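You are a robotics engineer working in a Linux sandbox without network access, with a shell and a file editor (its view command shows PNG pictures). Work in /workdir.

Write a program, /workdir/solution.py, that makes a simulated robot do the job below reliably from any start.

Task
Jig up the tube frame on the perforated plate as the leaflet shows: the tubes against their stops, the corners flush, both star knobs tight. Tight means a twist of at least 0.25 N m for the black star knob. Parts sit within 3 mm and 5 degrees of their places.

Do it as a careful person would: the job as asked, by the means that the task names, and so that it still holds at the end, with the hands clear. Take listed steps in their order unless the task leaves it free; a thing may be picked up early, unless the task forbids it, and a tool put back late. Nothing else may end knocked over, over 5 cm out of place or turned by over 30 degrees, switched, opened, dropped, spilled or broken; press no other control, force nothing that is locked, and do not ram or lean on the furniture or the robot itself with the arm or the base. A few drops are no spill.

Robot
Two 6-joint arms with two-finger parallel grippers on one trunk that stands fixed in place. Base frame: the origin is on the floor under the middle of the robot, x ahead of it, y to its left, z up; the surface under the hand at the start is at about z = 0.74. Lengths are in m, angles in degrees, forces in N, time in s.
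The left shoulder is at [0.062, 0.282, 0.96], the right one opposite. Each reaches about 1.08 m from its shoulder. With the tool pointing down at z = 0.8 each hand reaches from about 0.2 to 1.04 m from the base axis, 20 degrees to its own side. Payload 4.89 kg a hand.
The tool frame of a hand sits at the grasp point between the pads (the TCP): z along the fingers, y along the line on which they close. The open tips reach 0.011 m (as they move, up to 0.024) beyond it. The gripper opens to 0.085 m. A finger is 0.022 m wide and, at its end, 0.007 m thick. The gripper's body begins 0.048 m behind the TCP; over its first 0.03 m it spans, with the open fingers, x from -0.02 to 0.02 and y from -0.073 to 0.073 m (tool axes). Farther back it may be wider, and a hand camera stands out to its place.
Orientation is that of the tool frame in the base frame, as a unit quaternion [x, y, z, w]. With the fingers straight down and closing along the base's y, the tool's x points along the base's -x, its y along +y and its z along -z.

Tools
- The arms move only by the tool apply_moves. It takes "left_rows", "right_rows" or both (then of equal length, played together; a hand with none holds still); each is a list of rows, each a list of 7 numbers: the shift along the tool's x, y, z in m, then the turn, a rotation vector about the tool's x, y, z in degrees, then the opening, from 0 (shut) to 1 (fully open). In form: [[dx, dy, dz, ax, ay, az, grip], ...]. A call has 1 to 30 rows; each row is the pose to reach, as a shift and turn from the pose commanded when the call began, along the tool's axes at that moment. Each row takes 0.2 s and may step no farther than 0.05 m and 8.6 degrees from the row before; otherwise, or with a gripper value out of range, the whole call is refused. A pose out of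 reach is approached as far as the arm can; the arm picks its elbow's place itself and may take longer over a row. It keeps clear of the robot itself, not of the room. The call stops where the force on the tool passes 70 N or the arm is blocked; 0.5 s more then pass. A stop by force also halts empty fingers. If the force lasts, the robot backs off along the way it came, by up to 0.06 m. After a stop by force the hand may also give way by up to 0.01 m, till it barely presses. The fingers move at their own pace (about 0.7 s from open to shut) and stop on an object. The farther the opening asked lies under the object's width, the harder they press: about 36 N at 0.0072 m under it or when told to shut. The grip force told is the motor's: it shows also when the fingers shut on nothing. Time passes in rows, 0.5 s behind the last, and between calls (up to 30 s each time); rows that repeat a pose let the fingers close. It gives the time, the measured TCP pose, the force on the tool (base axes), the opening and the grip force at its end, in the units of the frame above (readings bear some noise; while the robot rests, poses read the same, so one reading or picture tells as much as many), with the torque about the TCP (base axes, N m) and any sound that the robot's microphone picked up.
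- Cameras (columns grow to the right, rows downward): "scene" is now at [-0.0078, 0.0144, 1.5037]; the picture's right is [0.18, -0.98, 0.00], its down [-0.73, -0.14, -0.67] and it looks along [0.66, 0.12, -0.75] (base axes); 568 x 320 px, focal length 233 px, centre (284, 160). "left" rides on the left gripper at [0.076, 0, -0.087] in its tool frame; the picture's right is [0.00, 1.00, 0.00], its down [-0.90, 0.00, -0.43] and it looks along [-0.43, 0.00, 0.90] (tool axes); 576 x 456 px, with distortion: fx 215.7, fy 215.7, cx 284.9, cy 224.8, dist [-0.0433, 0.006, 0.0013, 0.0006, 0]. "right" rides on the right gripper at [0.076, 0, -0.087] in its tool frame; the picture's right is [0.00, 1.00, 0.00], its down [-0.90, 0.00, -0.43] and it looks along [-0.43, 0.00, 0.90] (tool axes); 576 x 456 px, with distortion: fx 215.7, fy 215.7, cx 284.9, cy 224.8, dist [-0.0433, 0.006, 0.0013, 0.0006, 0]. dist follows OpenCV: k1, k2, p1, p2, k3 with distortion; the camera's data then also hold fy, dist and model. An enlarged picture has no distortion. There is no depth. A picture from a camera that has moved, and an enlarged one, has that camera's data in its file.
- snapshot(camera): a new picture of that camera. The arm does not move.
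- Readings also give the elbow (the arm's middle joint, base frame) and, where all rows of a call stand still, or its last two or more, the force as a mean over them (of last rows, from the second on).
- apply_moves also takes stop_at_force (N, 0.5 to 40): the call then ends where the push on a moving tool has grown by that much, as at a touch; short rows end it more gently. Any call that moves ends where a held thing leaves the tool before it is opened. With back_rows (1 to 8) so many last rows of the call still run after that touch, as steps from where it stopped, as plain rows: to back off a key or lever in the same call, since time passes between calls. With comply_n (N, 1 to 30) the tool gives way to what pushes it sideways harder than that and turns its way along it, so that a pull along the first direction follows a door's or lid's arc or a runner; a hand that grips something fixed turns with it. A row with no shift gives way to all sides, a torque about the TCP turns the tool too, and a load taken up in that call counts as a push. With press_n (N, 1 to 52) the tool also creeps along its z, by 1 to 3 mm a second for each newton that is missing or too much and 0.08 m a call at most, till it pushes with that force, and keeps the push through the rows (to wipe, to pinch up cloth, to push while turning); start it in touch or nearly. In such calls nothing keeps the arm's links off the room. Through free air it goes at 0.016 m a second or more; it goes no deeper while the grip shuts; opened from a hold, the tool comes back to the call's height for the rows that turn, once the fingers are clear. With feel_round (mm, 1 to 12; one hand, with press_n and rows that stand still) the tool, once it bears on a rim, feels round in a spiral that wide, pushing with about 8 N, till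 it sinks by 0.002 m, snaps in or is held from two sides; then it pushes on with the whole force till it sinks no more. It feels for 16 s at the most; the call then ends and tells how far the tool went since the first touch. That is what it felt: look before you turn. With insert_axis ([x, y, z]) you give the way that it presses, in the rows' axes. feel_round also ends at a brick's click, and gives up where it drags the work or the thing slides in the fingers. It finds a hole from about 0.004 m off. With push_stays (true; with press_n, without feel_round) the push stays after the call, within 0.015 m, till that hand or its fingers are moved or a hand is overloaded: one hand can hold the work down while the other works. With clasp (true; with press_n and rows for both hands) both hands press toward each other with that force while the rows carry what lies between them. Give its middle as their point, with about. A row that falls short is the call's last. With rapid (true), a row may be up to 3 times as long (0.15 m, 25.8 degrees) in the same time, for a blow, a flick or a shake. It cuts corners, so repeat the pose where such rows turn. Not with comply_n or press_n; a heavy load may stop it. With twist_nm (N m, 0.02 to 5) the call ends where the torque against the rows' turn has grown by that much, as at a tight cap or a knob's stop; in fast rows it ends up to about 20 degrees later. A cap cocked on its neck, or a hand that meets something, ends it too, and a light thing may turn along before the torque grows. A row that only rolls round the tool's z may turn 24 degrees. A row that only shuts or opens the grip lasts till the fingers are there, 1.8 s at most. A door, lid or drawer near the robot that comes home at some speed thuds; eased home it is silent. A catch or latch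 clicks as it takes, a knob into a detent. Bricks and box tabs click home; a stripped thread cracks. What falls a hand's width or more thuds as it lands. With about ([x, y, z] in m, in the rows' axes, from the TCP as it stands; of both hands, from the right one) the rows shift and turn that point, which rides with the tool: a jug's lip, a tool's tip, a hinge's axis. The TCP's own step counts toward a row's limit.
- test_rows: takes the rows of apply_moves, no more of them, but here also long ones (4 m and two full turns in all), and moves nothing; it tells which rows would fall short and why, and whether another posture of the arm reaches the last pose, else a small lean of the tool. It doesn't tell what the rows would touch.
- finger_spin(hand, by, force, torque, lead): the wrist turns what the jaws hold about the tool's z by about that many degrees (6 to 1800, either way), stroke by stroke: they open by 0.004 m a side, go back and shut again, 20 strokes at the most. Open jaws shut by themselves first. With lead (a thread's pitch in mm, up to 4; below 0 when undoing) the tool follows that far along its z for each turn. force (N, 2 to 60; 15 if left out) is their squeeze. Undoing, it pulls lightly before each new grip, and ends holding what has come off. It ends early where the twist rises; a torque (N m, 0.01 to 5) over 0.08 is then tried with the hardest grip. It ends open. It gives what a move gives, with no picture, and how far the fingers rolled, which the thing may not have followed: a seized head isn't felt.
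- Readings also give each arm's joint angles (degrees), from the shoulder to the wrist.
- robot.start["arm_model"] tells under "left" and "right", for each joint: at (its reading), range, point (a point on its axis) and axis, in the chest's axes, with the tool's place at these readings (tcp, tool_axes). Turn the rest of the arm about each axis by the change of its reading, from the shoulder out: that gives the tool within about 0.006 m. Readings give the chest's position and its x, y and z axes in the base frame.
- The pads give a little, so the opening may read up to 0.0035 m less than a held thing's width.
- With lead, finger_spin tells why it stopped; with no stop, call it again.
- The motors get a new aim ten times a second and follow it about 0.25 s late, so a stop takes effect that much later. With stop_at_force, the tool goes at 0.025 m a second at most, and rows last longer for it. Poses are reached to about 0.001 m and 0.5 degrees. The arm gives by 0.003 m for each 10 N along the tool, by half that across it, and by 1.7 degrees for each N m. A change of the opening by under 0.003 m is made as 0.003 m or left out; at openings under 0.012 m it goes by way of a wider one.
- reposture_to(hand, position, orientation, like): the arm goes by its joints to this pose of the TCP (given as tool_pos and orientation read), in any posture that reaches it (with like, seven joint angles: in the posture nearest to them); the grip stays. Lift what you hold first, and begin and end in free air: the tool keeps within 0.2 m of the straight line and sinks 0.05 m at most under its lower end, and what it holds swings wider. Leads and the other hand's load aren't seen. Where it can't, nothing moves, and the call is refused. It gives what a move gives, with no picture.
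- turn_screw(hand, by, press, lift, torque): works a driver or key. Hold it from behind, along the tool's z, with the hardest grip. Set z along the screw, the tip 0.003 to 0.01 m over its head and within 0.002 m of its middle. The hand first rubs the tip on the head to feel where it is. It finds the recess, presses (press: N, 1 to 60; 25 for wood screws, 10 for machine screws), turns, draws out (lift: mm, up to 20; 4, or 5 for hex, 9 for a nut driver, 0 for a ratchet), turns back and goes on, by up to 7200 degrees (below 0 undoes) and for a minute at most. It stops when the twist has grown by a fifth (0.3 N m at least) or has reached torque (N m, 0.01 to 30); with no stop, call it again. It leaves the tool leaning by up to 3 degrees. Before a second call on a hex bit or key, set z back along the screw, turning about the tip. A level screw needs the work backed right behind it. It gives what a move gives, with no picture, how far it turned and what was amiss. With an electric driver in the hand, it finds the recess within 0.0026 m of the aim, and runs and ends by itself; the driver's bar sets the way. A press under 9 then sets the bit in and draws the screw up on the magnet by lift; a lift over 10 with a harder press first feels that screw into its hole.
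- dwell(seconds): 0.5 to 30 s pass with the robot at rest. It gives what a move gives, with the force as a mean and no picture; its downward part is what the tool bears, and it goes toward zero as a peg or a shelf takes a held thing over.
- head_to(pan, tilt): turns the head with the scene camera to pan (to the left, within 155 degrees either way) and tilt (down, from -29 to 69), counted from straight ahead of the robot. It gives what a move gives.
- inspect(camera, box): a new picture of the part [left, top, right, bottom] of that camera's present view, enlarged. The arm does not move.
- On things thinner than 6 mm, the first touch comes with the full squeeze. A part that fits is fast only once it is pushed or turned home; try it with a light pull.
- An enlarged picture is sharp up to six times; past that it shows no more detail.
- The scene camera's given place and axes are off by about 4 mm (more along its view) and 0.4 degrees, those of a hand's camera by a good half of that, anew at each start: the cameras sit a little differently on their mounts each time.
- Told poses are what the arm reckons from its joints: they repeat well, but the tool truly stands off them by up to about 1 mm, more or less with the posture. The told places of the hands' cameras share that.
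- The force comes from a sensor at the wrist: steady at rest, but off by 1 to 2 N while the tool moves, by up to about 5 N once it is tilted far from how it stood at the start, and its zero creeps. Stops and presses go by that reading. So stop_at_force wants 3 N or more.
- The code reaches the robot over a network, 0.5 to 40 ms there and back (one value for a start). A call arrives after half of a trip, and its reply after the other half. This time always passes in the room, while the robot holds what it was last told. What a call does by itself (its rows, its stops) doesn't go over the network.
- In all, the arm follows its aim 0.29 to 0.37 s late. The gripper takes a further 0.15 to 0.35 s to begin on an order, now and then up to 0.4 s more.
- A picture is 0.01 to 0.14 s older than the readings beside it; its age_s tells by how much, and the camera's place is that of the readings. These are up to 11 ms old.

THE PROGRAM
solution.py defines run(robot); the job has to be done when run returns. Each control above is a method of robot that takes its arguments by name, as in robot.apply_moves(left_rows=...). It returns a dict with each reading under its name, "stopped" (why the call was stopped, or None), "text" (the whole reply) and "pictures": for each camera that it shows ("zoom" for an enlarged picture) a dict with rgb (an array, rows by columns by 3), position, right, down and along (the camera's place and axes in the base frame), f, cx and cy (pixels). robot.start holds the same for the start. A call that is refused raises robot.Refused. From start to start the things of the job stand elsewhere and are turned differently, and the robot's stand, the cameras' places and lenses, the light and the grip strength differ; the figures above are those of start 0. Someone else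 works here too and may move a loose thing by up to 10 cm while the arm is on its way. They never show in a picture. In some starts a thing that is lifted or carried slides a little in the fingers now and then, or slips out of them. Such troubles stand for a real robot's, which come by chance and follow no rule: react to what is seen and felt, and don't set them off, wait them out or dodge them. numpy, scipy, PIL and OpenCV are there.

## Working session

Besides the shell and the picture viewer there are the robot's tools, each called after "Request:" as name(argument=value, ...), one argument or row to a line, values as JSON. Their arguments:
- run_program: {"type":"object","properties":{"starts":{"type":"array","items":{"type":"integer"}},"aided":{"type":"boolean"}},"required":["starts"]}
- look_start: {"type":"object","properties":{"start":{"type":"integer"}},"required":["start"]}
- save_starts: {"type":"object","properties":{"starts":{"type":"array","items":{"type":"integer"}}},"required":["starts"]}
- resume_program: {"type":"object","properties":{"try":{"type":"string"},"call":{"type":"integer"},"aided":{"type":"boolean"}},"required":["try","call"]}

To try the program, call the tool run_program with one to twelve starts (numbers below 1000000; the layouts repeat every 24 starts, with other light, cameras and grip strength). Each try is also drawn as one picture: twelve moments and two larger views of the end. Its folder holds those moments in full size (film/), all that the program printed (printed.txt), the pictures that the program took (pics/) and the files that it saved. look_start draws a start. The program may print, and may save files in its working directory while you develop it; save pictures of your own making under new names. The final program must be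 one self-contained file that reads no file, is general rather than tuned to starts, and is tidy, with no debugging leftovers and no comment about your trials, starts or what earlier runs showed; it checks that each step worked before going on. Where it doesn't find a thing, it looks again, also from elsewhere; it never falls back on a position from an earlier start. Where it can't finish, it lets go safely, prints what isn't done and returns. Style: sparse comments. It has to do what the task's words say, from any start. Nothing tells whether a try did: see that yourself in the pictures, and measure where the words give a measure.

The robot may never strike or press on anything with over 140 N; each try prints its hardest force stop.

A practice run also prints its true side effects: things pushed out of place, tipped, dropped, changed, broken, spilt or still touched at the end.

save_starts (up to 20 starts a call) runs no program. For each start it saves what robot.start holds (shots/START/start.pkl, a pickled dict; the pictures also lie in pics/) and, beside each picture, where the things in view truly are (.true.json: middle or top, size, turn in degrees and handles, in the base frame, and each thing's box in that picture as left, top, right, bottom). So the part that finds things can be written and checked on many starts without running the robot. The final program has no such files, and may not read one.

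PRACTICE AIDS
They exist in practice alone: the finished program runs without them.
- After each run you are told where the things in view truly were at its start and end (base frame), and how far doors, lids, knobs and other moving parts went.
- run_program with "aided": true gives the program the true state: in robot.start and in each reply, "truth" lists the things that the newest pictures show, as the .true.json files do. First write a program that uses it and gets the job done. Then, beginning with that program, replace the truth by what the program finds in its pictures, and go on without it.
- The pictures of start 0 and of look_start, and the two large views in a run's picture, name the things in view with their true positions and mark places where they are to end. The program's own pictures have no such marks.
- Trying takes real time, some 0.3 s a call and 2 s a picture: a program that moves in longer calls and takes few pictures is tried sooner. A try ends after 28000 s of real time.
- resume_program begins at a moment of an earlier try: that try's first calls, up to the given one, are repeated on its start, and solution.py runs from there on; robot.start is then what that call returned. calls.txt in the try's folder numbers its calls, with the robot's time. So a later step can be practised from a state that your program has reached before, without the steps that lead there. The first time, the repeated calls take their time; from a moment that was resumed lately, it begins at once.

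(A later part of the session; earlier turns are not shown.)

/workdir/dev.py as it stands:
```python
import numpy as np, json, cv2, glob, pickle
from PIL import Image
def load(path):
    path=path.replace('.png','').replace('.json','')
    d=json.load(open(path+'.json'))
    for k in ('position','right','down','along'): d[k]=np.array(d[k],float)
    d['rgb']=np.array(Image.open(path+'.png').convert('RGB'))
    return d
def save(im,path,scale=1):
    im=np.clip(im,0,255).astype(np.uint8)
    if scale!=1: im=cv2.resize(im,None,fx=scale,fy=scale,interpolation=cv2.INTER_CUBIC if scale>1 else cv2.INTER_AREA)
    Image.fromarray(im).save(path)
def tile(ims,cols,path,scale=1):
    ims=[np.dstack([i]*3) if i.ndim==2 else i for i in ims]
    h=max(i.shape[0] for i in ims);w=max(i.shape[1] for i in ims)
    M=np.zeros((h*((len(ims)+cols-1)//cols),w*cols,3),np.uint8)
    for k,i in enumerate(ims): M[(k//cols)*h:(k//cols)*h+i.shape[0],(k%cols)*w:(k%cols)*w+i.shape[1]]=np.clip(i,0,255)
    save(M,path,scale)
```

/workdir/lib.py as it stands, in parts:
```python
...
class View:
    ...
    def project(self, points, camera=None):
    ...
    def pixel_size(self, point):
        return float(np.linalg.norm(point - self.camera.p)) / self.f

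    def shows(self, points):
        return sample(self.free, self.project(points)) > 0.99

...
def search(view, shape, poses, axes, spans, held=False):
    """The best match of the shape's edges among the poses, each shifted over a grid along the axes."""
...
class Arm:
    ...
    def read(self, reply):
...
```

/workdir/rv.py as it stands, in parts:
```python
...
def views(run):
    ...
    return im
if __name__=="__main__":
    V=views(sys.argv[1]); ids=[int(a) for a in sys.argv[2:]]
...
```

Request:
run_program(
  starts=[0,1,2,3,4,5,6,7,8,9,10,11],
  aided=true,
)

```text
start 0: the program ran to its end; ended at 548 s after 294 calls; force stops 0; side effects: none; picture: runs/021_start0/film.png
truly, at the start (base frame, m): silver stop middle [0.57, 0.38, 0.766], turned -90.0 degrees; silver stop middle [0.529, 0.18, 0.76], turned -149.0 degrees; silver stop middle [0.62, 0.38, 0.766], turned -90.0 degrees; silver stop middle [0.62, 0.33, 0.766], turned -90.0 degrees; silver stop middle [0.67, 0.38, 0.766], turned -90.0 degrees; silver stop middle [0.67, 0.33, 0.766], turned -90.0 degrees; brass locating pin middle [0.514, 0.358, 0.764], turned 111.0 degrees; long square tube middle [0.673, -0.115, 0.752], turned -11.0 degrees; short square tube middle [0.628, -0.279, 0.752], turned -1.0 degrees; orange clamp bar middle [0.592, 0.493, 0.746], turned 140.0 degrees; thrust ring middle [0.534, 0.612, 0.744], turned -15.0 degrees; long square tube middle [0.66, -0.196, 0.752], turned 0.0 degrees; short square tube middle [0.781, -0.283, 0.752], turned 10.0 degrees; orange clamp bar middle [0.719, 0.529, 0.746], turned -8.0 degrees; thrust ring middle [0.779, 0.406, 0.744], turned 159.0 degrees; drilled cross plate middle [0.75, -0.427, 0.745], turned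 121.0 degrees
truly, at the end (base frame, m): silver stop middle [0.795, 0.2, 0.784], turned -106.0 degrees; silver stop middle [0.595, 0.2, 0.784], turned -157.0 degrees; silver stop middle [0.749, 0.258, 0.753], turned 89.0 degrees; silver stop middle [0.595, 0.0, 0.784], turned -151.0 degrees; silver stop middle [0.695, -0.05, 0.784], turned -130.0 degrees; silver stop middle [0.695, 0.25, 0.784], turned -157.0 degrees; brass locating pin middle [0.85, 0.524, 0.764], turned 12.0 degrees; brass locating pin middle [0.514, 0.358, 0.764], turned 111.0 degrees; long square tube middle [0.673, -0.115, 0.752], turned -11.0 degrees; short square tube middle [0.628, -0.279, 0.752], turned -1.0 degrees; orange clamp bar middle [0.592, 0.493, 0.746], turned 140.0 degrees; thrust ring middle [0.534, 0.612, 0.744], turned -15.0 degrees; long square tube middle [0.66, -0.196, 0.752], turned 0.0 degrees; short square tube middle [0.781, -0.283, 0.752], turned 10.0 degrees; orange clamp bar middle [0.719, 0.529, 0.746], turned -8.0 degrees; thrust ring middle [0.779, 0.406, 0.744], turned 159.0 degrees
DROPPED stop at [0.687 0.082 0.904]; looking again
DROPPED stop at [0.707 0.29  0.841]; looking again
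no stop is within reach; looking again
no stop is within reach; looking again
no stop is within reach; looking again
no stop is within reach; looking again
no stop is within reach; looking again
no stop is within reach; looking again
no stop is within reach; looking again
Stopped: a stop could not be put in place
Not done: stop at F5, pin at D2, pin at D4, long tube at B5-F5, long tube at B1-F1, short tube at A3, short tube at G3, cross plate at D3, bar at B3, bar at F3, ring at B3, ring at F3, knob at B3, knob at F3

start 1: the program ran to its end; ended at 706 s after 380 calls; force stops 0; side effects: none; picture: runs/021_start1/film.png
truly, at the start (base frame, m): silver stop middle [0.67, 0.23, 0.766], turned -90.0 degrees; silver stop middle [0.67, 0.18, 0.766], turned -90.0 degrees; silver stop middle [0.72, 0.23, 0.766], turned -90.0 degrees; silver stop middle [0.72, 0.18, 0.766], turned -90.0 degrees; silver stop middle [0.77, 0.23, 0.766], turned -90.0 degrees; silver stop middle [0.8, 0.137, 0.76], turned 101.0 degrees; brass locating pin middle [1.008, 0.143, 0.764], turned -10.0 degrees; brass locating pin middle [0.937, -0.052, 0.764], turned 89.0 degrees; long square tube middle [0.763, -0.272, 0.752], turned 4.0 degrees; short square tube middle [0.702, -0.403, 0.752], turned -5.0 degrees; orange clamp bar middle [0.806, 0.296, 0.746], turned 92.0 degrees; thrust ring middle [0.623, 0.147, 0.744], turned -52.0 degrees; long square tube middle [0.767, -0.334, 0.752], turned 1.0 degrees; short square tube middle [0.94, -0.491, 0.752], turned -174.0 degrees; orange clamp bar middle [0.781, 0.438, 0.746], turned 134.0 degrees; thrust ring middle [0.974, 0.399, 0.744], turned -82.0 degrees
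truly, at the end (base frame, m): silver stop middle [0.795, -0.2, 0.784], turned -90.0 degrees; silver stop middle [0.695, -0.15, 0.784], turned -113.0 degrees; silver stop middle [0.895, 0.05, 0.784], turned -98.0 degrees; silver stop middle [0.695, 0.05, 0.784], turned -93.0 degrees; silver stop middle [0.795, 0.1, 0.784], turned -127.0 degrees; silver stop middle [0.895, -0.15, 0.784], turned 18.0 degrees; brass locating pin middle [0.845, -0.05, 0.788], turned 20.0 degrees; brass locating pin middle [0.745, -0.05, 0.788], turned 111.0 degrees; long square tube middle [0.87, -0.05, 0.794], turned -90.0 degrees; short square tube middle [0.702, -0.403, 0.752], turned -5.0 degrees; orange clamp bar middle [0.806, 0.296, 0.746], turned 92.0 degrees; thrust ring middle [0.623, 0.147, 0.744], turned -52.0 degrees; long square tube middle [0.722, -0.053, 0.798], turned 90.0 degrees; short square tube middle [0.94, -0.491, 0.752], turned -174.0 degrees; orange clamp bar middle [0.781, 0.438, 0.746], turned 134.0 degrees; thrust ring middle [0.974, 0.399, 0.744], turned -82.0 degrees
DROPPED pin at [ 0.805 -0.053  0.848]; looking again
DROPPED pin at [ 0.841 -0.043  0.871]; looking again
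DROPPED long tube at [ 0.759 -0.24   0.901]; looking again
DROPPED long tube at [ 0.72  -0.088  0.901]; looking again
no long tube is within reach; looking again
no long tube is within reach; looking again
no long tube is within reach; looking again
no long tube is within reach; looking again
Stopped: a long tube could not be put in place
Not done: long tube at B1-F1, short tube at A3, short tube at G3, cross plate at D3, bar at B3, bar at F3, ring at B3, ring at F3, knob at B3, knob at F3

start 2: the program ran to its end; ended at 411 s after 225 calls; force stops 0; side effects: none; picture: runs/021_start2/film.png
truly, at the start (base frame, m): silver stop middle [0.57, 0.28, 0.766], turned -90.0 degrees; silver stop middle [0.529, 0.202, 0.76], turned 138.0 degrees; silver stop middle [0.62, 0.28, 0.766], turned -90.0 degrees; silver stop middle [0.62, 0.23, 0.766], turned -90.0 degrees; silver stop middle [0.67, 0.28, 0.766], turned -90.0 degrees; silver stop middle [0.67, 0.23, 0.766], turned -90.0 degrees; brass locating pin middle [0.851, -0.034, 0.764], turned -113.0 degrees; brass locating pin middle [0.754, 0.517, 0.764], turned 73.0 degrees; long square tube middle [0.688, -0.203, 0.752], turned 8.0 degrees; short square tube middle [0.616, -0.36, 0.752], turned -138.0 degrees; orange clamp bar middle [0.595, 0.337, 0.746], turned 99.0 degrees; thrust ring middle [0.573, 0.487, 0.744], turned -124.0 degrees; long square tube middle [0.708, -0.277, 0.752], turned 1.0 degrees; short square tube middle [0.896, -0.351, 0.752], turned -26.0 degrees; orange clamp bar middle [0.621, 0.409, 0.746], turned -89.0 degrees; thrust ring middle [0.746, 0.405, 0.744], turned -148.0 degrees
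truly, at the end (base frame, m): silver stop middle [0.795, 0.1, 0.784], turned -97.0 degrees; silver stop middle [0.595, 0.1, 0.784], turned 131.0 degrees; silver stop middle [0.695, -0.15, 0.784], turned -135.0 degrees; silver stop middle [0.595, -0.1, 0.784], turned -105.0 degrees; silver stop middle [0.709, 0.183, 0.76], turned 16.0 degrees; silver stop middle [0.695, 0.15, 0.784], turned -105.0 degrees; brass locating pin middle [0.851, -0.034, 0.764], turned -113.0 degrees; brass locating pin middle [0.754, 0.517, 0.764], turned 73.0 degrees; long square tube middle [0.688, -0.203, 0.752], turned 8.0 degrees; short square tube middle [0.616, -0.36, 0.752], turned -138.0 degrees; orange clamp bar middle [0.595, 0.337, 0.746], turned 99.0 degrees; thrust ring middle [0.573, 0.487, 0.744], turned -124.0 degrees; long square tube middle [0.708, -0.277, 0.752], turned 1.0 degrees; short square tube middle [0.896, -0.351, 0.752], turned -26.0 degrees; orange clamp bar middle [0.621, 0.409, 0.746], turned -89.0 degrees; thrust ring middle [0.746, 0.405, 0.744], turned -148.0 degrees
stopped in row 5 (left hand): the held thing left the tool; the commanded pose is now the measured one; looking again
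no stop is within reach; looking again
no stop is within reach; looking again
no stop is within reach; looking again
no stop is within reach; looking again
no stop is within reach; looking again
Stopped: a stop could not be put in place
Not done: stop at F5, pin at D2, pin at D4, long tube at B5-F5, long tube at B1-F1, short tube at A3, short tube at G3, cross plate at D3, bar at B3, bar at F3, ring at B3, ring at F3, knob at B3, knob at F3

start 3: the program ran to its end; ended at 643 s after 373 calls; force stops 0; side effects: none; picture: runs/021_start3/film.png
truly, at the start (base frame, m): silver stop middle [0.741, 0.328, 0.76], turned -97.0 degrees; silver stop middle [0.62, 0.18, 0.766], turned -90.0 degrees; silver stop middle [0.67, 0.23, 0.766], turned -90.0 degrees; silver stop middle [0.67, 0.18, 0.766], turned -90.0 degrees; silver stop middle [0.812, 0.252, 0.76], turned -128.0 degrees; silver stop middle [0.72, 0.18, 0.766], turned -90.0 degrees; brass locating pin middle [0.578, 0.105, 0.764], turned -47.0 degrees; brass locating pin middle [0.605, -0.098, 0.764], turned 16.0 degrees; long square tube middle [0.711, -0.256, 0.752], turned 10.0 degrees; short square tube middle [0.692, -0.457, 0.752], turned -23.0 degrees; orange clamp bar middle [0.841, 0.513, 0.746], turned -99.0 degrees; thrust ring middle [0.897, 0.215, 0.744], turned -72.0 degrees; long square tube middle [0.695, -0.365, 0.752], turned 12.0 degrees; short square tube middle [0.876, -0.449, 0.752], turned 3.0 degrees; orange clamp bar middle [0.713, 0.416, 0.746], turned 105.0 degrees; thrust ring middle [0.629, 0.299, 0.744], turned 142.0 degrees
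truly, at the end (base frame, m): silver stop middle [0.845, -0.15, 0.784], turned -125.0 degrees; silver stop middle [0.645, -0.15, 0.784], turned -113.0 degrees; silver stop middle [0.745, -0.2, 0.784], turned -91.0 degrees; silver stop middle [0.645, 0.05, 0.784], turned -99.0 degrees; silver stop middle [0.845, 0.05, 0.784], turned -146.0 degrees; silver stop middle [0.745, 0.1, 0.784], turned -124.0 degrees; brass locating pin middle [0.795, -0.05, 0.788], turned -47.0 degrees; brass locating pin middle [0.695, -0.05, 0.788], turned -14.0 degrees; long square tube middle [0.67, -0.049, 0.794], turned 90.0 degrees; short square tube middle [0.731, -0.179, 0.8], turned 26.0 degrees; orange clamp bar middle [0.841, 0.513, 0.746], turned -99.0 degrees; thrust ring middle [0.897, 0.215, 0.744], turned -72.0 degrees; long square tube middle [0.82, -0.049, 0.794], turned 90.0 degrees; short square tube middle [0.746, 0.075, 0.794], turned 0.0 degrees; orange clamp bar middle [0.713, 0.416, 0.746], turned 105.0 degrees; thrust ring middle [0.629, 0.299, 0.744], turned 142.0 degrees
DROPPED long tube at [ 0.678 -0.252  0.902]; looking again
DROPPED short tube at [ 0.69  -0.168  0.893]; looking again
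the short tube is no longer there; looking again
the short tube is no longer there; looking again
the short tube is no longer there; looking again
the short tube is no longer there; looking again
the short tube is no longer there; looking again
Stopped: a short tube could not be put in place
Not done: short tube at G3, cross plate at D3, bar at B3, bar at F3, ring at B3, ring at F3, knob at B3, knob at F3

start 4: the program ran to its end; ended at 743 s after 435 calls; force stops 0; side effects: none; picture: runs/021_start4/film.png
truly, at the start (base frame, m): silver stop middle [0.417, 0.303, 0.76], turned 64.0 degrees; silver stop middle [0.397, 0.211, 0.752], turned 92.0 degrees; silver stop middle [0.52, 0.28, 0.766], turned -90.0 degrees; silver stop middle [0.52, 0.23, 0.766], turned -90.0 degrees; silver stop middle [0.57, 0.28, 0.766], turned -90.0 degrees; silver stop middle [0.57, 0.23, 0.766], turned -90.0 degrees; brass locating pin middle [0.521, 0.51, 0.764], turned 19.0 degrees; brass locating pin middle [0.788, 0.27, 0.764], turned -163.0 degrees; long square tube middle [0.554, -0.203, 0.752], turned -11.0 degrees; short square tube middle [0.481, -0.369, 0.752], turned 134.0 degrees; orange clamp bar middle [0.531, 0.359, 0.746], turned -90.0 degrees; thrust ring middle [0.589, 0.527, 0.744], turned 41.0 degrees; long square tube middle [0.576, -0.279, 0.752], turned 2.0 degrees; short square tube middle [0.849, -0.351, 0.752], turned 141.0 degrees; orange clamp bar middle [0.494, 0.421, 0.746], turned -92.0 degrees; thrust ring middle [0.776, 0.378, 0.744], turned 162.0 degrees
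truly, at the end (base frame, m): silver stop middle [0.695, 0.1, 0.784], turned 56.0 degrees; silver stop middle [0.695, -0.1, 0.784], turned 84.0 degrees; silver stop middle [0.595, -0.15, 0.784], turned -127.0 degrees; silver stop middle [0.495, 0.1, 0.784], turned -98.0 degrees; silver stop middle [0.595, 0.15, 0.784], turned -125.0 degrees; silver stop middle [0.495, -0.1, 0.784], turned -103.0 degrees; brass locating pin middle [0.545, 0.0, 0.788], turned -33.0 degrees; brass locating pin middle [0.645, 0.0, 0.788], turned -125.0 degrees; long square tube middle [0.52, 0.0, 0.794], turned -90.0 degrees; short square tube middle [0.596, 0.125, 0.794], turned 180.0 degrees; orange clamp bar middle [0.531, 0.359, 0.746], turned -90.0 degrees; thrust ring middle [0.589, 0.527, 0.744], turned 41.0 degrees; long square tube middle [0.67, 0.001, 0.794], turned 90.0 degrees; short square tube middle [0.596, -0.123, 0.8], turned 154.0 degrees; orange clamp bar middle [0.494, 0.421, 0.746], turned -92.0 degrees; thrust ring middle [0.776, 0.378, 0.744], turned 162.0 degrees
stopped in row 4 (left hand): the held thing left the tool; the commanded pose is now the measured one; looking again
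stopped in row 5 (right hand): the held thing left the tool; the commanded pose is now the measured one; looking again
DROPPED short tube at [ 0.651 -0.151  0.939]; looking again
the short tube is no longer there; looking again
the short tube is no longer there; looking again
the short tube is no longer there; looking again
the short tube is no longer there; looking again
Stopped: a short tube could not be put in place
Not done: short tube at G3, cross plate at D3, bar at B3, bar at F3, ring at B3, ring at F3, knob at B3, knob at F3

start 5: the program ran to its end; ended at 519 s after 291 calls; force stops 0; side effects: none; picture: runs/021_start5/film.png
truly, at the start (base frame, m): silver stop middle [0.623, 0.468, 0.76], turned -70.0 degrees; silver stop middle [0.67, 0.33, 0.766], turned -90.0 degrees; silver stop middle [0.72, 0.38, 0.766], turned -90.0 degrees; silver stop middle [0.72, 0.33, 0.766], turned -90.0 degrees; silver stop middle [0.892, 0.392, 0.76], turned 4.0 degrees; silver stop middle [0.77, 0.33, 0.766], turned -90.0 degrees; brass locating pin middle [0.653, 0.597, 0.764], turned -133.0 degrees; brass locating pin middle [1.02, 0.389, 0.764], turned 163.0 degrees; long square tube middle [0.752, -0.102, 0.752], turned -1.0 degrees; short square tube middle [0.688, -0.284, 0.752], turned 135.0 degrees; orange clamp bar middle [0.924, 0.576, 0.746], turned -14.0 degrees; thrust ring middle [0.835, 0.587, 0.744], turned 107.0 degrees; long square tube middle [0.881, -0.162, 0.752], turned 0.0 degrees; short square tube middle [0.883, -0.243, 0.752], turned -34.0 degrees; orange clamp bar middle [0.735, 0.51, 0.746], turned -87.0 degrees; thrust ring middle [0.735, 0.603, 0.744], turned -46.0 degrees
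truly, at the end (base frame, m): silver stop middle [0.895, 0.0, 0.784], turned -101.0 degrees; silver stop middle [0.695, 0.2, 0.784], turned -98.0 degrees; silver stop middle [0.795, -0.05, 0.784], turned -142.0 degrees; silver stop middle [0.695, 0.0, 0.784], turned -112.0 degrees; silver stop middle [0.895, 0.2, 0.784], turned -11.0 degrees; silver stop middle [0.795, 0.25, 0.784], turned -128.0 degrees; brass locating pin middle [0.745, 0.1, 0.788], turned -170.0 degrees; brass locating pin middle [0.845, 0.1, 0.788], turned 148.0 degrees; long square tube middle [0.752, -0.102, 0.752], turned -1.0 degrees; short square tube middle [0.688, -0.284, 0.752], turned 135.0 degrees; orange clamp bar middle [0.924, 0.576, 0.746], turned -14.0 degrees; thrust ring middle [0.835, 0.587, 0.744], turned 107.0 degrees; long square tube middle [0.87, 0.1, 0.794], turned -90.0 degrees; short square tube middle [0.883, -0.243, 0.752], turned -34.0 degrees; orange clamp bar middle [0.735, 0.51, 0.746], turned -87.0 degrees; thrust ring middle [0.735, 0.603, 0.744], turned -46.0 degrees
stopped in row 3 (left hand): the held thing left the tool; the commanded pose is now the measured one; looking again
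no long tube is within reach; looking again
no long tube is within reach; looking again
no long tube is within reach; looking again
no long tube is within reach; looking again
no long tube is within reach; looking again
Stopped: a long tube could not be put in place
Not done: long tube at B1-F1, short tube at A3, short tube at G3, cross plate at D3, bar at B3, bar at F3, ring at B3, ring at F3, knob at B3, knob at F3

start 6: the program ran to its end; ended at 655 s after 362 calls; force stops 0; side effects: none; picture: runs/021_start6/film.png
truly, at the start (base frame, m): silver stop middle [0.58, 0.398, 0.76], turned -130.0 degrees; silver stop middle [0.62, 0.33, 0.766], turned -90.0 degrees; silver stop middle [0.67, 0.38, 0.766], turned -90.0 degrees; silver stop middle [0.662, 0.289, 0.76], turned -39.0 degrees; silver stop middle [0.775, 0.424, 0.76], turned 53.0 degrees; silver stop middle [0.72, 0.33, 0.766], turned -90.0 degrees; brass locating pin middle [0.592, 0.017, 0.764], turned -44.0 degrees; brass locating pin middle [0.795, 0.295, 0.764], turned 54.0 degrees; long square tube middle [0.769, -0.102, 0.752], turned 8.0 degrees; short square tube middle [0.644, -0.25, 0.752], turned 1.0 degrees; orange clamp bar middle [0.657, 0.473, 0.746], turned 88.0 degrees; thrust ring middle [0.773, 0.539, 0.744], turned -31.0 degrees; long square tube middle [0.789, -0.187, 0.752], turned -7.0 degrees; short square tube middle [0.875, -0.266, 0.752], turned 12.0 degrees; orange clamp bar middle [0.66, 0.613, 0.746], turned -163.0 degrees; thrust ring middle [0.874, 0.538, 0.744], turned 92.0 degrees
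truly, at the end (base frame, m): silver stop middle [0.745, -0.05, 0.784], turned 103.0 degrees; silver stop middle [0.645, 0.2, 0.784], turned -105.0 degrees; silver stop middle [0.745, 0.25, 0.784], turned -136.0 degrees; silver stop middle [0.698, 0.292, 0.753], turned -89.0 degrees; silver stop middle [0.845, 0.2, 0.784], turned 61.0 degrees; silver stop middle [0.645, 0.0, 0.784], turned -120.0 degrees; brass locating pin middle [0.592, 0.017, 0.764], turned -44.0 degrees; brass locating pin middle [0.795, 0.295, 0.764], turned 54.0 degrees; long square tube middle [0.769, -0.102, 0.752], turned 8.0 degrees; short square tube middle [0.644, -0.25, 0.752], turned 1.0 degrees; orange clamp bar middle [0.657, 0.474, 0.746], turned 88.0 degrees; thrust ring middle [0.773, 0.539, 0.744], turned -31.0 degrees; long square tube middle [0.789, -0.187, 0.752], turned -7.0 degrees; short square tube middle [0.875, -0.266, 0.752], turned 12.0 degrees; orange clamp bar middle [0.66, 0.613, 0.746], turned -163.0 degrees; thrust ring middle [0.874, 0.538, 0.744], turned 92.0 degrees
stopped in row 4 (left hand): the held thing left the tool; the commanded pose is now the measured one; looking again
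the stop was missed; looking again
stopped in row 5 (left hand): the held thing left the tool; the commanded pose is now the measured one; looking again
out of reach; looking again
out of reach; looking again
out of reach; looking again
no stop is within reach; looking again
no stop is within reach; looking again
no stop is within reach; looking again
no stop is within reach; looking again
the stop is no longer there; looking again
Stopped: a stop could not be put in place
Not done: stop at F5, pin at D2, pin at D4, long tube at B5-F5, long tube at B1-F1, short tube at A3, short tube at G3, cross plate at D3, bar at B3, bar at F3, ring at B3, ring at F3, knob at B3, knob at F3

start 7: the program ran to its end; ended at 459 s after 272 calls; force stops 0; side effects: none; picture: runs/021_start7/film.png
truly, at the start (base frame, m): silver stop middle [0.473, 0.228, 0.76], turned -94.0 degrees; silver stop middle [0.475, 0.049, 0.76], turned 8.0 degrees; silver stop middle [0.57, 0.28, 0.766], turned -90.0 degrees; silver stop middle [0.57, 0.23, 0.766], turned -90.0 degrees; silver stop middle [0.62, 0.28, 0.766], turned -90.0 degrees; silver stop middle [0.62, 0.23, 0.766], turned -90.0 degrees; brass locating pin middle [0.5, 0.174, 0.764], turned 160.0 degrees; brass locating pin middle [0.488, -0.082, 0.764], turned 83.0 degrees; long square tube middle [0.677, -0.205, 0.752], turned 10.0 degrees; short square tube middle [0.524, -0.443, 0.752], turned 57.0 degrees; orange clamp bar middle [0.557, 0.387, 0.746], turned -91.0 degrees; thrust ring middle [0.848, 0.498, 0.744], turned -107.0 degrees; long square tube middle [0.623, -0.29, 0.752], turned -8.0 degrees; short square tube middle [0.902, -0.294, 0.752], turned -115.0 degrees; orange clamp bar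 middle [0.576, 0.527, 0.746], turned 17.0 degrees; thrust ring middle [0.868, 0.31, 0.744], turned 17.0 degrees
truly, at the end (base frame, m): silver stop middle [0.645, -0.15, 0.784], turned -63.0 degrees; silver stop middle [0.545, 0.1, 0.784], turned 10.0 degrees; silver stop middle [0.745, -0.1, 0.784], turned -113.0 degrees; silver stop middle [0.545, -0.1, 0.784], turned -113.0 degrees; silver stop middle [0.745, 0.1, 0.784], turned -105.0 degrees; silver stop middle [0.645, 0.15, 0.784], turned -80.0 degrees; brass locating pin middle [0.695, 0.0, 0.788], turned 160.0 degrees; brass locating pin middle [0.595, 0.0, 0.788], turned 91.0 degrees; long square tube middle [0.57, 0.0, 0.794], turned 90.0 degrees; short square tube middle [0.646, -0.125, 0.794], turned 0.0 degrees; orange clamp bar middle [0.639, 0.125, 0.813], turned -90.0 degrees; thrust ring middle [0.848, 0.498, 0.744], turned -107.0 degrees; long square tube middle [0.72, 0.001, 0.794], turned 90.0 degrees; short square tube middle [0.646, 0.125, 0.794], turned 179.0 degrees; orange clamp bar middle [0.576, 0.527, 0.746], turned 17.0 degrees; thrust ring middle [0.868, 0.31, 0.744], turned 17.0 degrees
DROPPED bar at [0.635 0.132 0.889]; looking again
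Stopped: missing ['bar']
Not done: bar at B3, bar at F3, ring at B3, ring at F3, knob at B3, knob at F3

start 8: the program ran to its end; ended at 897 s after 506 calls; force stops 0; side effects: none; picture: runs/021_start8/film.png
truly, at the start (base frame, m): silver stop middle [0.67, 0.28, 0.766], turned -90.0 degrees; silver stop middle [0.619, 0.098, 0.752], turned -63.0 degrees; silver stop middle [0.72, 0.28, 0.766], turned -90.0 degrees; silver stop middle [0.72, 0.23, 0.766], turned -90.0 degrees; silver stop middle [0.77, 0.28, 0.766], turned -90.0 degrees; silver stop middle [0.77, 0.23, 0.766], turned -90.0 degrees; brass locating pin middle [0.927, 0.41, 0.764], turned 131.0 degrees; brass locating pin middle [0.854, 0.225, 0.764], turned -162.0 degrees; long square tube middle [0.763, -0.207, 0.752], turned 12.0 degrees; short square tube middle [0.717, -0.384, 0.752], turned -14.0 degrees; orange clamp bar middle [0.792, 0.366, 0.746], turned -90.0 degrees; thrust ring middle [0.674, 0.516, 0.744], turned -17.0 degrees; long square tube middle [0.884, -0.298, 0.752], turned -1.0 degrees; short square tube middle [0.95, -0.363, 0.752], turned 18.0 degrees; orange clamp bar middle [0.748, 0.432, 0.746], turned -91.0 degrees; thrust ring middle [0.978, 0.511, 0.744], turned -57.0 degrees
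truly, at the end (base frame, m): silver stop middle [0.895, 0.1, 0.784], turned -105.0 degrees; silver stop middle [0.895, -0.1, 0.784], turned -124.0 degrees; silver stop middle [0.795, -0.15, 0.784], turned -147.0 degrees; silver stop middle [0.695, 0.1, 0.784], turned -75.0 degrees; silver stop middle [0.795, 0.15, 0.784], turned -127.0 degrees; silver stop middle [0.695, -0.1, 0.784], turned -79.0 degrees; brass locating pin middle [0.845, 0.0, 0.788], turned 109.0 degrees; brass locating pin middle [0.745, 0.0, 0.788], turned 175.0 degrees; long square tube middle [0.72, 0.0, 0.794], turned 90.0 degrees; short square tube middle [0.796, 0.125, 0.794], turned 0.0 degrees; orange clamp bar middle [0.795, 0.099, 0.813], turned -90.0 degrees; thrust ring middle [0.791, -0.036, 0.786], turned -154.0 degrees; long square tube middle [0.87, 0.001, 0.794], turned 90.0 degrees; short square tube middle [0.795, -0.126, 0.794], turned 0.0 degrees; orange clamp bar middle [0.794, -0.1, 0.813], turned -90.0 degrees; thrust ring middle [0.796, 0.1, 0.823], turned -87.0 degrees
stopped in row 3 (left hand): the held thing left the tool; the commanded pose is now the measured one; looking again
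stopped in row 5 (right hand): the held thing left the tool; the commanded pose is now the measured one; looking again
DROPPED ring at [0.777 0.164 0.881]; looking again
DROPPED ring at [ 0.791 -0.092  0.883]; looking again
the ring is no longer there; looking again
the ring is no longer there; looking again
the ring is no longer there; looking again
the ring is no longer there; looking again
Stopped: a ring could not be put in place
Not done: ring at F3, knob at B3, knob at F3

start 9: the program ran to its end; ended at 753 s after 449 calls; force stops 0; side effects: none; picture: runs/021_start9/film.png
truly, at the start (base frame, m): silver stop middle [0.513, 0.296, 0.76], turned 105.0 degrees; silver stop middle [0.57, 0.28, 0.766], turned -90.0 degrees; silver stop middle [0.62, 0.33, 0.766], turned -90.0 degrees; silver stop middle [0.624, 0.238, 0.76], turned -155.0 degrees; silver stop middle [0.67, 0.33, 0.766], turned -90.0 degrees; silver stop middle [0.67, 0.28, 0.766], turned -90.0 degrees; brass locating pin middle [0.733, 0.432, 0.764], turned -127.0 degrees; brass locating pin middle [0.609, 0.535, 0.764], turned -168.0 degrees; long square tube middle [0.701, -0.151, 0.752], turned 8.0 degrees; short square tube middle [0.68, -0.328, 0.752], turned 3.0 degrees; orange clamp bar middle [0.874, 0.566, 0.746], turned 146.0 degrees; thrust ring middle [0.834, 0.451, 0.744], turned -88.0 degrees; long square tube middle [0.762, -0.23, 0.752], turned 1.0 degrees; short square tube middle [0.854, -0.314, 0.752], turned -47.0 degrees; orange clamp bar middle [0.606, 0.432, 0.746], turned 78.0 degrees; thrust ring middle [0.672, 0.569, 0.744], turned 81.0 degrees
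truly, at the end (base frame, m): silver stop middle [0.695, -0.1, 0.784], turned 57.0 degrees; silver stop middle [0.595, 0.15, 0.784], turned -97.0 degrees; silver stop middle [0.795, 0.15, 0.784], turned -99.0 degrees; silver stop middle [0.795, -0.05, 0.784], turned -86.0 degrees; silver stop middle [0.695, 0.2, 0.784], turned -124.0 degrees; silver stop middle [0.595, -0.05, 0.784], turned -89.0 degrees; brass locating pin middle [0.645, 0.05, 0.788], turned -156.0 degrees; brass locating pin middle [0.745, 0.05, 0.788], turned 155.0 degrees; long square tube middle [0.62, 0.05, 0.794], turned 90.0 degrees; short square tube middle [0.696, 0.175, 0.794], turned 0.0 degrees; orange clamp bar middle [0.695, -0.051, 0.813], turned 90.0 degrees; long square tube middle [0.77, 0.05, 0.794], turned 90.0 degrees; short square tube middle [0.695, -0.076, 0.794], turned 0.0 degrees; orange clamp bar middle [0.695, 0.149, 0.813], turned 90.0 degrees; thrust ring middle [0.697, 0.009, 0.786], turned -38.0 degrees; drilled cross plate middle [0.695, 0.05, 0.795], turned -89.0 degrees
something is in the way of the stop; looking again
DROPPED ring at [ 0.694 -0.015  0.881]; looking again
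the ring is no longer there; looking again
the ring is no longer there; looking again
the ring is no longer there; looking again
the ring is no longer there; looking again
Stopped: a ring could not be put in place
Not done: ring at F3, knob at B3, knob at F3

start 10: the program ran to its end; ended at 767 s after 447 calls; force stops 0; side effects: none; picture: runs/021_start10/film.png
truly, at the start (base frame, m): silver stop middle [0.509, 0.287, 0.752], turned -87.0 degrees; silver stop middle [0.57, 0.23, 0.766], turned -90.0 degrees; silver stop middle [0.62, 0.28, 0.766], turned -90.0 degrees; silver stop middle [0.62, 0.23, 0.766], turned -90.0 degrees; silver stop middle [0.67, 0.28, 0.766], turned -90.0 degrees; silver stop middle [0.704, 0.194, 0.76], turned 165.0 degrees; brass locating pin middle [0.538, 0.428, 0.764], turned -178.0 degrees; brass locating pin middle [0.529, -0.042, 0.764], turned -127.0 degrees; long square tube middle [0.703, -0.217, 0.752], turned -2.0 degrees; short square tube middle [0.655, -0.369, 0.752], turned -8.0 degrees; orange clamp bar middle [0.63, 0.355, 0.746], turned -91.0 degrees; thrust ring middle [0.656, 0.428, 0.744], turned -154.0 degrees; long square tube middle [0.713, -0.295, 0.752], turned -2.0 degrees; short square tube middle [0.927, -0.389, 0.752], turned 173.0 degrees; orange clamp bar middle [0.769, 0.537, 0.746], turned -140.0 degrees; thrust ring middle [0.782, 0.336, 0.744], turned -84.0 degrees
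truly, at the end (base frame, m): silver stop middle [0.795, -0.1, 0.784], turned 12.0 degrees; silver stop middle [0.595, 0.1, 0.784], turned -98.0 degrees; silver stop middle [0.695, -0.15, 0.784], turned -122.0 degrees; silver stop middle [0.595, -0.1, 0.784], turned -102.0 degrees; silver stop middle [0.695, 0.15, 0.784], turned -135.0 degrees; silver stop middle [0.795, 0.1, 0.784], turned -124.0 degrees; brass locating pin middle [0.745, 0.0, 0.788], turned 152.0 degrees; brass locating pin middle [0.645, 0.0, 0.788], turned -112.0 degrees; long square tube middle [0.769, 0.0, 0.794], turned 91.0 degrees; short square tube middle [0.694, 0.125, 0.794], turned 0.0 degrees; orange clamp bar middle [0.695, 0.101, 0.813], turned -90.0 degrees; thrust ring middle [0.696, -0.1, 0.823], turned 151.0 degrees; long square tube middle [0.62, 0.0, 0.794], turned 90.0 degrees; short square tube middle [0.696, -0.123, 0.794], turned -179.0 degrees; orange clamp bar middle [0.695, -0.1, 0.813], turned -90.0 degrees; drilled cross plate middle [0.695, 0.0, 0.795], turned -90.0 degrees
the ring is no longer there; looking again
DROPPED knob at [0.695 0.099 0.894]; looking again
out of reach; looking again
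out of reach; looking again
out of reach; looking again
out of reach; looking again
Stopped: a knob could not be put in place
Not done: knob at B3, knob at F3

start 11: the program ran to its end; ended at 808 s after 455 calls; force stops 0; side effects: none; picture: runs/021_start11/film.png
truly, at the start (base frame, m): silver stop middle [0.57, 0.28, 0.766], turned -90.0 degrees; silver stop middle [0.527, 0.241, 0.76], turned -145.0 degrees; silver stop middle [0.62, 0.28, 0.766], turned -90.0 degrees; silver stop middle [0.62, 0.23, 0.766], turned -90.0 degrees; silver stop middle [0.67, 0.28, 0.766], turned -90.0 degrees; silver stop middle [0.67, 0.23, 0.766], turned -90.0 degrees; brass locating pin middle [0.548, 0.075, 0.764], turned -37.0 degrees; brass locating pin middle [0.521, 0.409, 0.764], turned 73.0 degrees; long square tube middle [0.72, -0.202, 0.752], turned 8.0 degrees; short square tube middle [0.593, -0.364, 0.752], turned 3.0 degrees; orange clamp bar middle [0.641, 0.355, 0.746], turned -93.0 degrees; thrust ring middle [0.989, 0.241, 0.744], turned 180.0 degrees; long square tube middle [0.653, -0.293, 0.752], turned -3.0 degrees; short square tube middle [0.833, -0.411, 0.752], turned 118.0 degrees; orange clamp bar middle [0.641, 0.444, 0.746], turned -90.0 degrees; thrust ring middle [0.576, 0.547, 0.744], turned 125.0 degrees
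truly, at the end (base frame, m): silver stop middle [0.795, -0.1, 0.784], turned -104.0 degrees; silver stop middle [0.695, -0.15, 0.784], turned 169.0 degrees; silver stop middle [0.795, 0.1, 0.784], turned -103.0 degrees; silver stop middle [0.595, 0.1, 0.784], turned -91.0 degrees; silver stop middle [0.695, 0.15, 0.784], turned -135.0 degrees; silver stop middle [0.595, -0.1, 0.784], turned -102.0 degrees; brass locating pin middle [0.645, 0.0, 0.788], turned -45.0 degrees; brass locating pin middle [0.745, 0.0, 0.788], turned 43.0 degrees; long square tube middle [0.62, -0.001, 0.794], turned 90.0 degrees; short square tube middle [0.675, -0.053, 0.809], turned 18.0 degrees; orange clamp bar middle [0.641, 0.355, 0.746], turned -93.0 degrees; thrust ring middle [0.989, 0.241, 0.744], turned 180.0 degrees; long square tube middle [0.77, 0.0, 0.794], turned 90.0 degrees; short square tube middle [0.696, 0.125, 0.794], turned 179.0 degrees; orange clamp bar middle [0.641, 0.444, 0.746], turned -90.0 degrees; thrust ring middle [0.576, 0.547, 0.744], turned 125.0 degrees
DROPPED long tube at [ 0.683 -0.184  0.893]; looking again
DROPPED long tube at [ 0.645 -0.139  0.903]; looking again
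no long tube is within reach; looking again
no long tube is within reach; looking again
DROPPED short tube at [ 0.637 -0.006  0.893]; looking again
the short tube is no longer there; looking again
the short tube is no longer there; looking again
the short tube is no longer there; looking again
the short tube is no longer there; looking again
the short tube is no longer there; looking again
Stopped: a short tube could not be put in place
Not done: short tube at G3, cross plate at D3, bar at B3, bar at F3, ring at B3, ring at F3, knob at B3, knob at F3
```

```bash
cd /workdir; cat > slips.py <<'EOF'
import sys,re,glob
import numpy as np
for f in sorted(sum((glob.glob(f'runs/{r}_start*/log.txt') for r in sys.argv[1:]),[])):
    L=open(f).read().splitlines(); n=0
    for i,l in enumerate(L):
        if l.startswith(' -> take ['): n+=1; kind=re.search(r'<([a-z ]+) \[',l)[1]; t0,p0=last
        m=re.match(r"  t(\S+) \w n(\d+).* aim \[(.*?)\]",l)
        if m:
            last=(float(m[1]),np.array(m[3].split(),float))
            if 'held thing left' in l: print(f[5:-8],'carry',n,kind,'dt',round(last[0]-t0,1),'from',p0,'d',((last[1]-p0)*1e3).round(),re.search(r'row \d+',l)[0],'of',m[2])
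        if l.startswith('   held'):
            v=np.array(re.findall(r'-?\d+\.\d*',l),float)
            if abs(v[:3]).max()>2 or abs(v[3:]).max()>3: print('     slide?',f[5:-8],'carry',n,l.strip())
    print(f[5:-8],'carries',n)
EOF
python slips.py 020 021 | grep -v "carries"
```

```text
020_start0 carry 10 long tube dt 1.4 from [ 0.6271 -0.1947  0.7704] d [ 1. -1. 99.] row 4 of 4
     slide? 020_start0 carry 14 held cross plate d [ 0.15 -0.06  2.7 ] turn [-0.   0.6 -0. ]
     slide? 020_start0 carry 16 held bar d [-0.01  0.49  5.32] turn [-0.  -0.5 -0.2]
     slide? 020_start1 carry 10 held long tube d [0.71 0.19 2.07] turn [0.  0.4 0.1]
     slide? 020_start1 carry 11 held short tube d [-2.27 -0.33 -2.47] turn [-0.  -3.7 -0.1]
     slide? 020_start4 carry 5 held stop d [-0.97 -0.54  4.28] turn [-0.  -0.1  0. ]
020_start4 carry 6 stop dt 3.5 from [0.3871 0.2105 0.7672] d [ 29. 123.  26.] row 10 of 21
     slide? 020_start7 carry 19 held knob d [ 6.39  0.2  -5.36] turn [-1.2  0.  -1.4]
     slide? 021_start10 carry 7 held stop d [-0.49 -0.54  3.74] turn [0. 5. 0.]
     slide? 021_start10 carry 22 held knob d [-0.44 -0.24  0.  ] turn [0.  0.  4.2]
     slide? 021_start11 carry 12 held long tube d [  0.18  -0.59 -10.76] turn [ 0.  -5.1  0.3]
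021_start2 carry 4 stop dt 1.5 from [0.6692 0.2793 0.7926] d [ -0.   1. 111.] row 5 of 5
021_start4 carry 9 pin dt 1.3 from [0.788  0.2702 0.7915] d [-1. -0. 90.] row 4 of 4
     slide? 021_start4 carry 11 held pin d [-2.52  0.55  4.  ] turn [-0.  -2.4  0. ]
     slide? 021_start4 carry 15 held long tube d [ 4.14 -0.43  6.1 ] turn [0.1 4.1 0.2]
021_start4 carry 16 short tube dt 1.4 from [ 0.4588 -0.3472  0.7708] d [ -1.   1. 120.] row 5 of 5
021_start5 carry 1 stop dt 1.1 from [0.6704 0.33   0.793 ] d [-0.  0. 49.] row 3 of 3
     slide? 021_start5 carry 10 held long tube d [1.02 0.03 4.87] turn [-0.  -1.1 -0.1]
021_start6 carry 2 stop dt 1.3 from [0.6624 0.2904 0.7879] d [ 0.  0. 75.] row 4 of 4
021_start6 carry 5 stop dt 1.4 from [0.5802 0.3978 0.787 ] d [ -0.  -0. 111.] row 5 of 5
     slide? 021_start6 carry 6 held stop d [-1.76 -0.35  2.94] turn [-0.1  0.8  0.1]
     slide? 021_start6 carry 7 held stop d [0.64 0.11 3.68] turn [0.  6.4 0. ]
021_start8 carry 2 stop dt 1.3 from [0.7712 0.231  0.7927] d [-0.  0. 49.] row 3 of 3
021_start8 carry 13 short tube dt 1.7 from [ 0.9206 -0.3731  0.7706] d [  0.   1. 123.] row 5 of 5
```

```bash
cd /workdir && cat > dd.py <<'EOF'
from rv import *
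def cases(run):
    V=views(run); D=pickle.load(open(f'runs/{run}/drops.pkl','rb'))
    for d in D:
        d['V']=V[d['views'][0]:d['views'][1]]
    return D
def crop(v,p,half=0.11,size=300):
    c=v.project(np.array(p)); h=half/v.pixel_size(np.array(p)); k=size/(2*h)
    M=np.array([[k,0,size/2-k*(c[0]-.5)],[0,k,size/2-k*(c[1]-.5)]])
    return np.ascontiguousarray(np.clip(cv2.warpAffine(v.rgb,M,(size,size),flags=cv2.INTER_CUBIC),0,255).astype(np.uint8))
def nearest(V,p,k=0):
    p=np.array(p)
    return sorted([v for v in V if v.shows(p[None])[0]],key=lambda v:np.linalg.norm(v.camera.p-p+[0.05,0,0]))[k]
if __name__=="__main__":
    ims=[]
    for s in range(12):
        for i,d in enumerate(cases(f'021_start{s}')):
            if d['drop'] is not None:
                p=d['drop'][1].copy(); p[2]=.79
                im=crop(nearest(d['V'],p),p,0.13); cv2.putText(im,f"{s}.{i} {d['drop'][0]}",(3,14),0,.5,(255,0,255),2); ims.append(im)
    tile(ims,5,'v/a.png')
EOF
python dd.py
```

```text
(no output)
```

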